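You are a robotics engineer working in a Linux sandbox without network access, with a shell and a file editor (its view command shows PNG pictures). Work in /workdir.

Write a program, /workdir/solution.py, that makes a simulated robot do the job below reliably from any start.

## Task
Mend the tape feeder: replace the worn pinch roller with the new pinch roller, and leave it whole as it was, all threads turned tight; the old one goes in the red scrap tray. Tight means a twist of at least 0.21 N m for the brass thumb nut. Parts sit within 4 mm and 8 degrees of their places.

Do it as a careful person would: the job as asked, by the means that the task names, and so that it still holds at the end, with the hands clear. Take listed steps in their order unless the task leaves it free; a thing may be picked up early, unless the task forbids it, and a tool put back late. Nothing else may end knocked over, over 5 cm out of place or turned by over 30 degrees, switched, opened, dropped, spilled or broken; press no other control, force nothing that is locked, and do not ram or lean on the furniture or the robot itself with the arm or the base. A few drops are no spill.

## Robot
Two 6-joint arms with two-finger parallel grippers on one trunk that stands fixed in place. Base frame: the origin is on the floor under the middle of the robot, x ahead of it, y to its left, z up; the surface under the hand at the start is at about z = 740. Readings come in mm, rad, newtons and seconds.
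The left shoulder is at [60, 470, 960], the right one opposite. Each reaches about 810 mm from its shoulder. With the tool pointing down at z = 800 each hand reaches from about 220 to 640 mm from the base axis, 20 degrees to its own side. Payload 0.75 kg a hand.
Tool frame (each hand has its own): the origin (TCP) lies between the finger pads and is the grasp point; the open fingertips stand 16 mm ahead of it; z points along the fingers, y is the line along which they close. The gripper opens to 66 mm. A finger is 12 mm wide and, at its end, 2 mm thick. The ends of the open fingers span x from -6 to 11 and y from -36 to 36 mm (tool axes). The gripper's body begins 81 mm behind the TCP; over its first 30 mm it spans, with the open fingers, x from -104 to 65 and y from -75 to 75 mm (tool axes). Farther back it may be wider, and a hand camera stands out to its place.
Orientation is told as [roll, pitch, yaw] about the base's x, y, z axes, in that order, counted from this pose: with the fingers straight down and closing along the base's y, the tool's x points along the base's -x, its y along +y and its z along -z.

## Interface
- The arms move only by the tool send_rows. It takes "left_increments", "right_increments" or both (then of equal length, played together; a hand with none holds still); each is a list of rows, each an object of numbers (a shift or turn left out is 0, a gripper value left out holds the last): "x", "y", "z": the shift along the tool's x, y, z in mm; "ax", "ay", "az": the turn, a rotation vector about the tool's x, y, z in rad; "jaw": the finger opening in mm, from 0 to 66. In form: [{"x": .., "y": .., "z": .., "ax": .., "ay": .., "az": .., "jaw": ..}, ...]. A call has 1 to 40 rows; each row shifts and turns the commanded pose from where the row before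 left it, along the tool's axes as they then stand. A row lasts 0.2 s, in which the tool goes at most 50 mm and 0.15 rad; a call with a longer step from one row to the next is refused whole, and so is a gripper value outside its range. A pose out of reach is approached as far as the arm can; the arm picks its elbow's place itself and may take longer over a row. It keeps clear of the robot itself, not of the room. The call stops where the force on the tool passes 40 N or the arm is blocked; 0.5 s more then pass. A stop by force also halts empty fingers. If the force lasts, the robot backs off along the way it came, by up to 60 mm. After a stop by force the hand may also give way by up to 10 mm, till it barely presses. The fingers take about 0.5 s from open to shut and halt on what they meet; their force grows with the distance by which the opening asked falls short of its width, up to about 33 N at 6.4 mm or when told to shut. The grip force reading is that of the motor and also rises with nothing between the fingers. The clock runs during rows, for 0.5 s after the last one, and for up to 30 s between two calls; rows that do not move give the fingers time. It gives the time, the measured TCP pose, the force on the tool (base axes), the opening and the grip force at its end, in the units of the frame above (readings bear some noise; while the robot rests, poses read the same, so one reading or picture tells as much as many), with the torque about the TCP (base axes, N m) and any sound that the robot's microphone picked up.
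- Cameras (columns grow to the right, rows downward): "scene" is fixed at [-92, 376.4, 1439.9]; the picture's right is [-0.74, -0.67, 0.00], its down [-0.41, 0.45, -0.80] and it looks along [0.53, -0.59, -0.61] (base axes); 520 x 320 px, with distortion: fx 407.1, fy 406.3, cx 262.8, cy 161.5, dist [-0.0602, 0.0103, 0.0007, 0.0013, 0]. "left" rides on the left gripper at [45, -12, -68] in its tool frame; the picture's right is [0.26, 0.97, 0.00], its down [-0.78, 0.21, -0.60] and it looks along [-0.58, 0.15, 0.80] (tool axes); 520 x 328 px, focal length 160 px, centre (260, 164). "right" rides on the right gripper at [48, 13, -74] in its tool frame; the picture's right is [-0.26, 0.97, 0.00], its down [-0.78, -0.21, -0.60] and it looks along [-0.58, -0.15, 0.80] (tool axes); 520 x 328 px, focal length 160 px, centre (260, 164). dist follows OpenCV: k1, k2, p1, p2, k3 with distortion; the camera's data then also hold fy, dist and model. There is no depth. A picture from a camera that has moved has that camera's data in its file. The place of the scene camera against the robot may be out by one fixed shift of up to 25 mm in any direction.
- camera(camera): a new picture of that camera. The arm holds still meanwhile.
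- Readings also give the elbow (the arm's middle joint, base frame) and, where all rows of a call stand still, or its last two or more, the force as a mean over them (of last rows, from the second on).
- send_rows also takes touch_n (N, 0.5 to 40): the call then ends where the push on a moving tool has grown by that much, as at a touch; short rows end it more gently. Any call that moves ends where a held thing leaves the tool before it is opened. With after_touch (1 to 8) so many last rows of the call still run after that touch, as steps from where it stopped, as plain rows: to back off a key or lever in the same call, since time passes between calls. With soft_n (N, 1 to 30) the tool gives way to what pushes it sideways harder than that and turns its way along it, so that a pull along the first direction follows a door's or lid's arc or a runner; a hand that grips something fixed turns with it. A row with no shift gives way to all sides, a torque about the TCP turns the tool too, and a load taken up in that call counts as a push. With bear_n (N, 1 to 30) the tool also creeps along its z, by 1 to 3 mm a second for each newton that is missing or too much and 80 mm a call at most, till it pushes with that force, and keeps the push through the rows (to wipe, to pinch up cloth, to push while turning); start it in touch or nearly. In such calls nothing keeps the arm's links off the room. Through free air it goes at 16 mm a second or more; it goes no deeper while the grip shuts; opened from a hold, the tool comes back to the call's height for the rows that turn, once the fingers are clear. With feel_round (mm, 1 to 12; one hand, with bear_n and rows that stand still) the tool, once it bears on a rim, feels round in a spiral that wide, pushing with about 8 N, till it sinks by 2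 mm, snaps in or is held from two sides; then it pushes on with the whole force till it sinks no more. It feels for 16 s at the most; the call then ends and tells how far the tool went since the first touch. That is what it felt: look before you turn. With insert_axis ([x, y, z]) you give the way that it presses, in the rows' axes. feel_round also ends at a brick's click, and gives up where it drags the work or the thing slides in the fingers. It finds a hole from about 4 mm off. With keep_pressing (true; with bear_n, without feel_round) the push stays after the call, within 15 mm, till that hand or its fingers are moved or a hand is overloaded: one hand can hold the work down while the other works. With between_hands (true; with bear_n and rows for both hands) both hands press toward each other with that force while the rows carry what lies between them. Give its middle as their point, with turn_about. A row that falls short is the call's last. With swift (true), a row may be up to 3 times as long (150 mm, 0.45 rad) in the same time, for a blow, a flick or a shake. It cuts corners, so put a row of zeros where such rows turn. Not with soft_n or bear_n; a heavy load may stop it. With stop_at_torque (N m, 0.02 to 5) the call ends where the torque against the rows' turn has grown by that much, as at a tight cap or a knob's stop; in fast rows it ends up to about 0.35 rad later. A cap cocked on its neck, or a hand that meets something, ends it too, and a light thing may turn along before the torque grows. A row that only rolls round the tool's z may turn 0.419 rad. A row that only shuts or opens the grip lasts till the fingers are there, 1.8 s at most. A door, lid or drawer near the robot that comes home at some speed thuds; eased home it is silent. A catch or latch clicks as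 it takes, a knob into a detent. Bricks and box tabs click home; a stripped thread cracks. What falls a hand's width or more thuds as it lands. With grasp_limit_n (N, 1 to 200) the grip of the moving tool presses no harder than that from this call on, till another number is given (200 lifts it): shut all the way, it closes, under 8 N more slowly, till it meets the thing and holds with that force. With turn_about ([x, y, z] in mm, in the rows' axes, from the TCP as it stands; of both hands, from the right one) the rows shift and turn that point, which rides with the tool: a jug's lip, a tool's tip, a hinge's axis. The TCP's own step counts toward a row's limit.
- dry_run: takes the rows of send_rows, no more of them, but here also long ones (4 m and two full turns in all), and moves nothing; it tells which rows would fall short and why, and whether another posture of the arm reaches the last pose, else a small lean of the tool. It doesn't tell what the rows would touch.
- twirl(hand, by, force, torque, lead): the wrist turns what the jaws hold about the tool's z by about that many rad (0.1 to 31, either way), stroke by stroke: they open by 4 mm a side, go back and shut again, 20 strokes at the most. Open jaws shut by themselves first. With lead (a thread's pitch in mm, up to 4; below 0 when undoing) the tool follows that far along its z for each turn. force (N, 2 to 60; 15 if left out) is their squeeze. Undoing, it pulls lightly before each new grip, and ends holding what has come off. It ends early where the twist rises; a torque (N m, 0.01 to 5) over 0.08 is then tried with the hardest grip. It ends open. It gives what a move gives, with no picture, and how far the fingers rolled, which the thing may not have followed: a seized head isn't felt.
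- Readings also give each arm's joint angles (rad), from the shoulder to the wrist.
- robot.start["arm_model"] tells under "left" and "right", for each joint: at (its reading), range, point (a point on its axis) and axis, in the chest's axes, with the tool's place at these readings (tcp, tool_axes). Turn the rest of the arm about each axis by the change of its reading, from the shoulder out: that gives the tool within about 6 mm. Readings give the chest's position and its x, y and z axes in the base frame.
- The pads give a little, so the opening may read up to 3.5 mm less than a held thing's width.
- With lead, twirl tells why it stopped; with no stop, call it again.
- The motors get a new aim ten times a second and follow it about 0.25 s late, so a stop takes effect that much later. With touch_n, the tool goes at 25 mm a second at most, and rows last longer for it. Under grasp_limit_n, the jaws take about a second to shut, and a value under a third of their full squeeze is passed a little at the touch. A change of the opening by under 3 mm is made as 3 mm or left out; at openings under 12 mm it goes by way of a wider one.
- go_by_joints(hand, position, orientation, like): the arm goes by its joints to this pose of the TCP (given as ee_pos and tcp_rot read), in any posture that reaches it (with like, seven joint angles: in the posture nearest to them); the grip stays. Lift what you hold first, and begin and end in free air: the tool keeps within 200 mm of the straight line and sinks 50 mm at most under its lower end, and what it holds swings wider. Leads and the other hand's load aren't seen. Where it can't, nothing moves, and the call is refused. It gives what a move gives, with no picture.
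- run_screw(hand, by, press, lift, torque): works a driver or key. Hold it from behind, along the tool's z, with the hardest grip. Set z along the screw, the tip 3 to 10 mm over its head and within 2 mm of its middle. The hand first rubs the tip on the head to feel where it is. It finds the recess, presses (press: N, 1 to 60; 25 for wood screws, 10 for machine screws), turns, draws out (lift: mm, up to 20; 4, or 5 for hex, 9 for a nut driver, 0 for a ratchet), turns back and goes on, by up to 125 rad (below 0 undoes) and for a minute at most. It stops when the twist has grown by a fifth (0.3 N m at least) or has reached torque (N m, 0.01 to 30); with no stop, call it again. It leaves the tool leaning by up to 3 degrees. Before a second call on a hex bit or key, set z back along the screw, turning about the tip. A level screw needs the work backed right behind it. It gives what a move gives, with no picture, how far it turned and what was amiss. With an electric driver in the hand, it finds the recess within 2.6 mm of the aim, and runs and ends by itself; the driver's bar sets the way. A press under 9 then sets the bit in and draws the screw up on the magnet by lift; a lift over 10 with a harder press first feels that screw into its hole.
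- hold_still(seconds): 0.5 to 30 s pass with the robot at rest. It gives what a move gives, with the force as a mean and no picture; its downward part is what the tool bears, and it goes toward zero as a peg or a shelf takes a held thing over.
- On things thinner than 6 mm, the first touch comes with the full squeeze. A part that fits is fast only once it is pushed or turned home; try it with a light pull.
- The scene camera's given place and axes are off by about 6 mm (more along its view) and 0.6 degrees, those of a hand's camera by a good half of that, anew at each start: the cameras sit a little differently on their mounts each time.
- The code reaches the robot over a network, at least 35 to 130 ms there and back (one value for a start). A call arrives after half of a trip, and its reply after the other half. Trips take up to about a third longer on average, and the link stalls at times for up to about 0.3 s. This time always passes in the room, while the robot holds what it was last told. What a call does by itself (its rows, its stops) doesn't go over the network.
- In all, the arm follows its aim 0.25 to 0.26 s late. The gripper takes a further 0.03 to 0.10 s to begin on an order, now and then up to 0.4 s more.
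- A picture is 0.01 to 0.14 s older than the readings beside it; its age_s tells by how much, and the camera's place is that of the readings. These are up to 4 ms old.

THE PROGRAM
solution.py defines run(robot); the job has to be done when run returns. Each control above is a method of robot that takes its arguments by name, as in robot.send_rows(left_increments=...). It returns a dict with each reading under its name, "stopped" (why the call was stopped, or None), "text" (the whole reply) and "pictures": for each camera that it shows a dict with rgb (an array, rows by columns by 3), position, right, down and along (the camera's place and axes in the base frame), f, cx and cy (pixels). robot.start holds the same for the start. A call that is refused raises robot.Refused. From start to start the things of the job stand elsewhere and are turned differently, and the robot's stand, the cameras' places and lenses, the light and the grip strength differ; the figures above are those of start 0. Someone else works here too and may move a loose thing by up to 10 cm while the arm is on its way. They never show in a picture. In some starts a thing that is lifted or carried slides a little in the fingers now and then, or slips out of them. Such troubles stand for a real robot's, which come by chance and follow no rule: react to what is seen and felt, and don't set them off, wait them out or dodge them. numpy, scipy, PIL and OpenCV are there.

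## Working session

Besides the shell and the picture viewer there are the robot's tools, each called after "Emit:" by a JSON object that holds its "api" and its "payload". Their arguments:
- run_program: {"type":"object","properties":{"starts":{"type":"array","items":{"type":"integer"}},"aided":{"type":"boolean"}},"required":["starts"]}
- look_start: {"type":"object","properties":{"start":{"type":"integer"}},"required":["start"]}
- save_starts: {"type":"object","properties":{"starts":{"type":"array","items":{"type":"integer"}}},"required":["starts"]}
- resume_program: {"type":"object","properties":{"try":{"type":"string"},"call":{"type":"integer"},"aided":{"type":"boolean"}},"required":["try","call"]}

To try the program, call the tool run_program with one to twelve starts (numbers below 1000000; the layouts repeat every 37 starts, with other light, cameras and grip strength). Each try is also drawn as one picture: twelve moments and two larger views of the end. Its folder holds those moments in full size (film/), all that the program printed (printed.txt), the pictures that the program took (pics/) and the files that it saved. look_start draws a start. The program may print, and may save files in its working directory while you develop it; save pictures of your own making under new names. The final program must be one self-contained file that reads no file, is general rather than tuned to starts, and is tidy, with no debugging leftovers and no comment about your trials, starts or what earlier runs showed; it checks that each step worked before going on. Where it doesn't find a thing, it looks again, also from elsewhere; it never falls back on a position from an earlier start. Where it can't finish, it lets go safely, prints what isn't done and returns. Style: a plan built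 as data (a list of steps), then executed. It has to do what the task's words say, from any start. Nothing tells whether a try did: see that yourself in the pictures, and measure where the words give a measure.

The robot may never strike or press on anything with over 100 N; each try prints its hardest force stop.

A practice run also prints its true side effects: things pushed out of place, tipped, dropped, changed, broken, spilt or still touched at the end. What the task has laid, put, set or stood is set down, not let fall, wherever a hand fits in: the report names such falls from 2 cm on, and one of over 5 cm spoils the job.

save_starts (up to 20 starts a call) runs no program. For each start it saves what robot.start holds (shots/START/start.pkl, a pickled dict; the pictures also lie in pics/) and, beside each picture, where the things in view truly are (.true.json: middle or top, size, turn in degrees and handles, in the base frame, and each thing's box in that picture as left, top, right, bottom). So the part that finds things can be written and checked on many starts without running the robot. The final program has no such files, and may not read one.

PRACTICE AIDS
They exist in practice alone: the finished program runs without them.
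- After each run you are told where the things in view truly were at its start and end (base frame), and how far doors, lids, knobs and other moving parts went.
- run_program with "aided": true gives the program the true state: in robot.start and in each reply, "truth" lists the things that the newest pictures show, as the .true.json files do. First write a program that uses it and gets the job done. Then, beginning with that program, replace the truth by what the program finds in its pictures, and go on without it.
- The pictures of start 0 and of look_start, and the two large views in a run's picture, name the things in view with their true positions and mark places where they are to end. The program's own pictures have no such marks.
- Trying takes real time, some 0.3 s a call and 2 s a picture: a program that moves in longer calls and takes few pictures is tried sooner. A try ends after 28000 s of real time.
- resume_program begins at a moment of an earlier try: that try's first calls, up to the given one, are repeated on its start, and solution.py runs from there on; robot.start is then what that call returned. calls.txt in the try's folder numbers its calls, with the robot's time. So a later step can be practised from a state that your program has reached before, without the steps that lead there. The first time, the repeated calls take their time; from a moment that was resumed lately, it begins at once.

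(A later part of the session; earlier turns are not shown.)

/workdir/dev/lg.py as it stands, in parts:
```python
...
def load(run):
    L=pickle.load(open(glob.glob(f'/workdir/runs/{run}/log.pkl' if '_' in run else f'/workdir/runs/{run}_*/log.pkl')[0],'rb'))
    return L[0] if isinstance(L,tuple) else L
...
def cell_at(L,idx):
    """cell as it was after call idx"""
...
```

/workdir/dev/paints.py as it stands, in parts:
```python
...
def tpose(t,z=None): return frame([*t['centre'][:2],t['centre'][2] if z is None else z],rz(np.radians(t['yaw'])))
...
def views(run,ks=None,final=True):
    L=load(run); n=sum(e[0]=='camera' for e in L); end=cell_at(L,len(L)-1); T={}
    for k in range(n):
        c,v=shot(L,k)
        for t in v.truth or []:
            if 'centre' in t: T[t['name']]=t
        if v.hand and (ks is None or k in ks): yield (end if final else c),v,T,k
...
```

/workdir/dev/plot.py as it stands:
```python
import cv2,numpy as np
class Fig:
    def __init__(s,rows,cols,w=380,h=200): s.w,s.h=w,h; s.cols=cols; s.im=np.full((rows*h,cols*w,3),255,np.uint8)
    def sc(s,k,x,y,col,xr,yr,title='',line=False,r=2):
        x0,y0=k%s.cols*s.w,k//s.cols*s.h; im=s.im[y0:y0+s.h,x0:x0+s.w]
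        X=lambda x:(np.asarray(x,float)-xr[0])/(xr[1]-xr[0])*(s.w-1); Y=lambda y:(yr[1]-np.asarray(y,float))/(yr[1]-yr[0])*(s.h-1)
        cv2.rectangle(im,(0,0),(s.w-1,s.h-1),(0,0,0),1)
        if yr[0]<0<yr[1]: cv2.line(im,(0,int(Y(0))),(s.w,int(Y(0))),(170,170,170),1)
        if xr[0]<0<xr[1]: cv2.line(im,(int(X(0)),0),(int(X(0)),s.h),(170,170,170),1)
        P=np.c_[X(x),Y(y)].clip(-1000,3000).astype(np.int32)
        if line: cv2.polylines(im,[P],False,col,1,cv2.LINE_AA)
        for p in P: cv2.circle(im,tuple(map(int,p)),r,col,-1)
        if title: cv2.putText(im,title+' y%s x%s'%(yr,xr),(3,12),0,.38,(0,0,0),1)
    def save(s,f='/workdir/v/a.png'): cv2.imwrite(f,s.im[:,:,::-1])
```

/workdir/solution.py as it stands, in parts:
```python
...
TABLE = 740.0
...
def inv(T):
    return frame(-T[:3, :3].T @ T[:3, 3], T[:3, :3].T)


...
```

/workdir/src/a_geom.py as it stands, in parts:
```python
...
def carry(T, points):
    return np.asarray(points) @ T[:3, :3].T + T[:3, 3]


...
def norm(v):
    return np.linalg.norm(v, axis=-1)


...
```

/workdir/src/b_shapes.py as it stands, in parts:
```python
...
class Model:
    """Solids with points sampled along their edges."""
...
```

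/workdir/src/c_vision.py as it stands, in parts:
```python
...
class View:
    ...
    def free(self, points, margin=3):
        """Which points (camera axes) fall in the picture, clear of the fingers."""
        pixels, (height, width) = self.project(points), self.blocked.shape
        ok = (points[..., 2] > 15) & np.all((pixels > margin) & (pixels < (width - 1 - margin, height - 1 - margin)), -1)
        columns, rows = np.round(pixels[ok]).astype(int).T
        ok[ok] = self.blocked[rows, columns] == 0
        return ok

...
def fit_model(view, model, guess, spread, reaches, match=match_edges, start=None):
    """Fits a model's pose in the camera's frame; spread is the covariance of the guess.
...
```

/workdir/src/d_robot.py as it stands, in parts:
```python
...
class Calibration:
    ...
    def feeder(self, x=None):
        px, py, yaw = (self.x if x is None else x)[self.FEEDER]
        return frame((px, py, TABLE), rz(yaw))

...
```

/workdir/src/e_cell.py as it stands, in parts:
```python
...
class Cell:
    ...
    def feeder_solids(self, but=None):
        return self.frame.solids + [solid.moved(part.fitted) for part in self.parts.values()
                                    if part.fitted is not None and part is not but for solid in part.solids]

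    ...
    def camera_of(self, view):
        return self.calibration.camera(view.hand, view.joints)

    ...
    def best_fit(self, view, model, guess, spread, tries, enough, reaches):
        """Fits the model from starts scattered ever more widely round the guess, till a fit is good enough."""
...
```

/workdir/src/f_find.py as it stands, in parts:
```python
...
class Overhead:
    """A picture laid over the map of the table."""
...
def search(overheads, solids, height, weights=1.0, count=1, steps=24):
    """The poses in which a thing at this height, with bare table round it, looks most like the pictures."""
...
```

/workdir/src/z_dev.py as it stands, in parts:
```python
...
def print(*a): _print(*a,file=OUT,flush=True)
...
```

View /workdir/v/a.png

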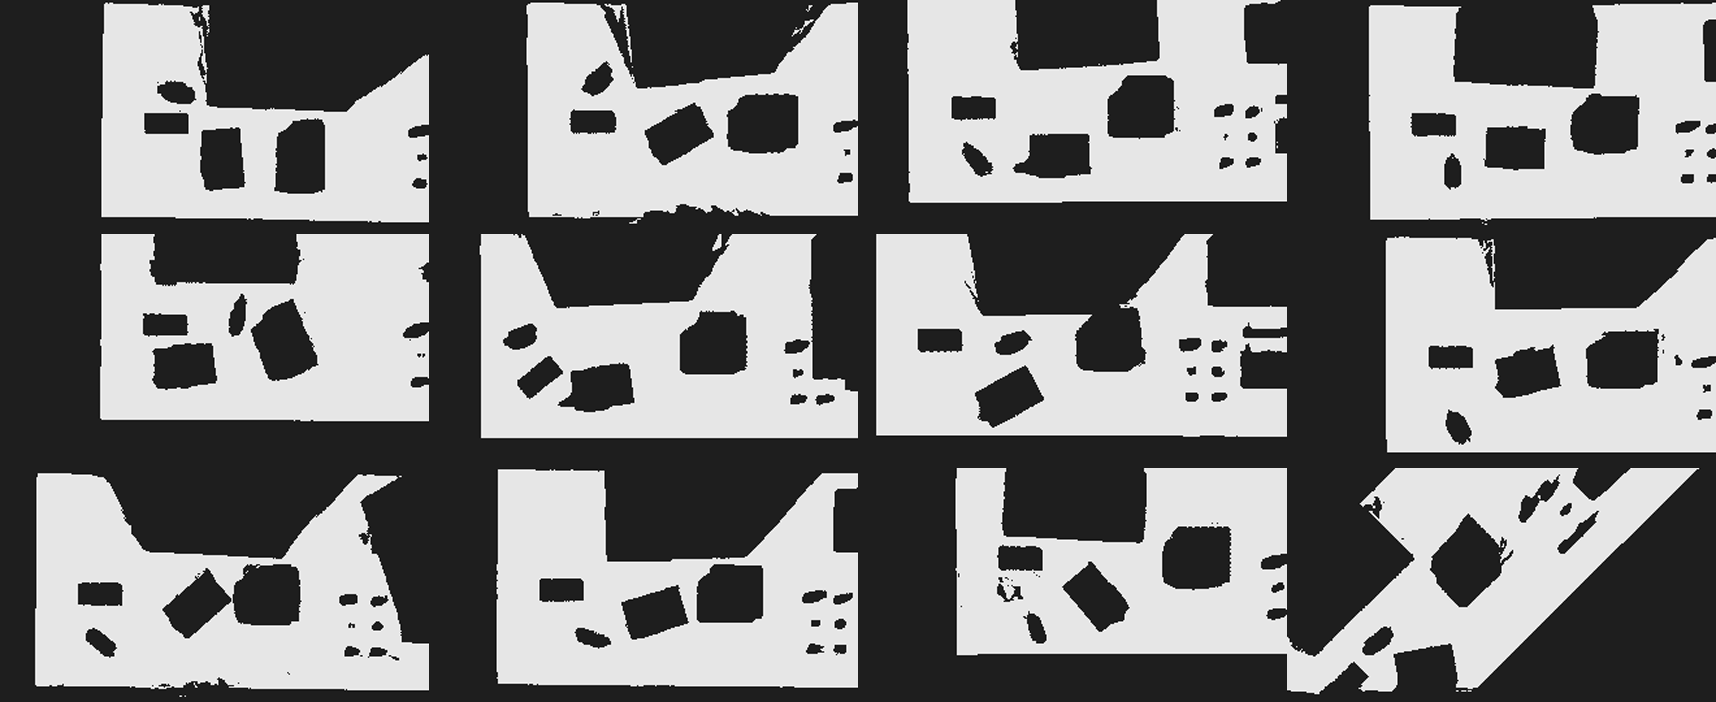

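```bash
cd /workdir/dev && cat > t2.py <<'EOF'
from paints import *
import time
cv2.setNumThreads(1)
def job(run):
    run=run.split('/')[-1]; V=list(views(run)); end,_,T,_=V[-1]; c=cell_at(load(run),22); F=tpose(T['tape feeder frame'],TABLE); model=Model(c.feeder_solids()); out=[]
    for _,v,_,k in V[:9]+V[13:14]:
        o=Overhead(c,v); shown=o.view.free(carry(o.into_camera@F,model.points)).mean()
        if shown<.5: continue
        s,P=search([o],c.feeder_solids(),TABLE,norm(MAP-F[:2,3])<70)[0]
        sp=np.diag([2,2,4,.03,.03,.04])**2; g=o.into_camera@P
        r1=fit_model(v,model,g,4*sp,(6,4,3,2,2))[1]; r=c.best_fit(v,model,g,sp,8,.62,(6,4,3,2,2))[1]
        ref=c.best_fit(v,model,inv(end.camera_of(v))@end.calibration.feeder(),sp/4,8,.8,(6,4,3,2,2))[1]
        out.append('%d(%.1f S%.2f %.2f %.2f|%.2f)'%(k,shown,s,r1,r,ref))
    return run,*out
from multiprocessing import Pool
for o in Pool(2).imap(job,sorted(glob.glob('/workdir/runs/015_*'))): print(*o)
EOF
time OMP_NUM_THREADS=1 python3 t2.py
```

```text
015_start37 1(0.6 S0.31 0.59 0.60|0.59) 3(0.5 S0.30 0.43 0.43|0.43) 4(0.8 S0.40 0.69 0.69|0.69) 5(0.8 S0.37 0.54 0.56|0.59) 6(0.6 S0.29 0.53 0.57|0.57) 7(0.6 S0.41 0.13 0.14|0.39) 8(0.8 S0.44 0.65 0.65|0.65) 9(0.9 S0.42 0.60 0.60|0.60) 14(1.0 S0.47 0.57 0.57|0.57)
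015_start38 4(0.8 S0.30 0.56 0.56|0.55) 6(0.7 S0.44 0.71 0.71|0.72) 7(1.0 S0.46 0.40 0.40|0.40) 9(1.0 S0.29 0.47 0.47|0.47) 14(1.0 S0.44 0.64 0.64|0.64)
015_start39 1(0.7 S0.27 0.39 0.44|0.44) 2(0.8 S0.32 0.57 0.60|0.60) 3(0.6 S0.20 0.28 0.28|0.29) 4(1.0 S0.26 0.49 0.49|0.49) 5(0.8 S0.30 0.54 0.54|0.54) 8(1.0 S0.38 0.64 0.64|0.65) 9(1.0 S0.19 0.48 0.48|0.48) 14(1.0 S0.29 0.61 0.61|0.61)
015_start40 1(0.6 S0.38 0.40 0.41|0.44) 3(0.5 S0.27 0.11 0.11|0.27) 4(1.0 S0.39 0.47 0.47|0.47) 6(0.9 S0.36 0.46 0.63|0.70) 7(0.9 S0.45 0.37 0.37|0.38) 8(0.7 S0.51 0.59 0.59|0.60) 9(1.0 S0.40 0.50 0.51|0.50) 14(1.0 S0.39 0.61 0.63|0.64)
015_start41 2(0.8 S0.48 0.35 0.40|0.48) 3(1.0 S0.36 0.35 0.35|0.36) 7(0.7 S0.36 0.31 0.31|0.31) 8(0.6 S0.36 0.69 0.69|0.69) 9(1.0 S0.36 0.52 0.52|0.52) 14(1.0 S0.40 0.52 0.52|0.53)
015_start42 1(0.7 S0.35 0.44 0.44|0.46) 2(1.0 S0.40 0.69 0.69|0.70) 3(1.0 S0.36 0.40 0.41|0.41) 4(0.8 S0.40 0.48 0.49|0.49) 5(0.5 S0.05 0.14 0.14|0.49) 8(0.7 S0.38 0.25 0.29|0.63) 9(1.0 S0.32 0.53 0.53|0.53) 14(1.0 S0.33 0.38 0.52|0.52)
015_start43 1(1.0 S0.41 0.39 0.40|0.39) 2(1.0 S0.45 0.49 0.52|0.53) 3(1.0 S0.55 0.39 0.39|0.40) 4(1.0 S0.51 0.44 0.44|0.44) 9(1.0 S0.43 0.41 0.41|0.42) 14(1.0 S0.47 0.53 0.54|0.54)
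015_start44 3(0.7 S0.24 0.27 0.27|0.28) 6(0.9 S0.49 0.50 0.60|0.62) 7(1.0 S0.47 0.41 0.41|0.41) 9(1.0 S0.23 0.38 0.40|0.40) 14(1.0 S0.40 0.66 0.66|0.66)
015_start45 2(0.8 S0.41 0.42 0.44|0.19) 3(1.0 S0.38 0.24 0.26|0.24) 7(0.7 S0.39 0.37 0.37|0.37) 9(1.0 S0.41 0.39 0.39|0.39) 14(0.9 S0.42 0.64 0.64|0.64)
015_start46 3(0.9 S0.25 0.11 0.12|0.38) 4(0.9 S0.42 0.30 0.62|0.67) 6(0.8 S0.40 0.39 0.69|0.69) 7(1.0 S0.43 0.39 0.40|0.40) 9(1.0 S0.41 0.49 0.59|0.60) 14(1.0 S0.38 0.63 0.63|0.63)
015_start47 3(0.7 S0.47 0.39 0.40|0.41) 6(0.7 S0.35 0.43 0.43|0.43) 7(1.0 S0.38 0.28 0.29|0.28) 9(0.9 S0.49 0.65 0.65|0.66) 14(1.0 S0.41 0.47 0.48|0.48)
015_start56 1(1.0 S0.47 0.66 0.66|0.66) 3(1.0 S0.46 0.62 0.62|0.62) 4(1.0 S0.47 0.64 0.64|0.64) 9(1.0 S0.27 0.41 0.45|0.56) 14(1.0 S0.27 0.25 0.30|0.51)
real	2m42.570s
user	5m9.735s
sys	0m0.478s
```

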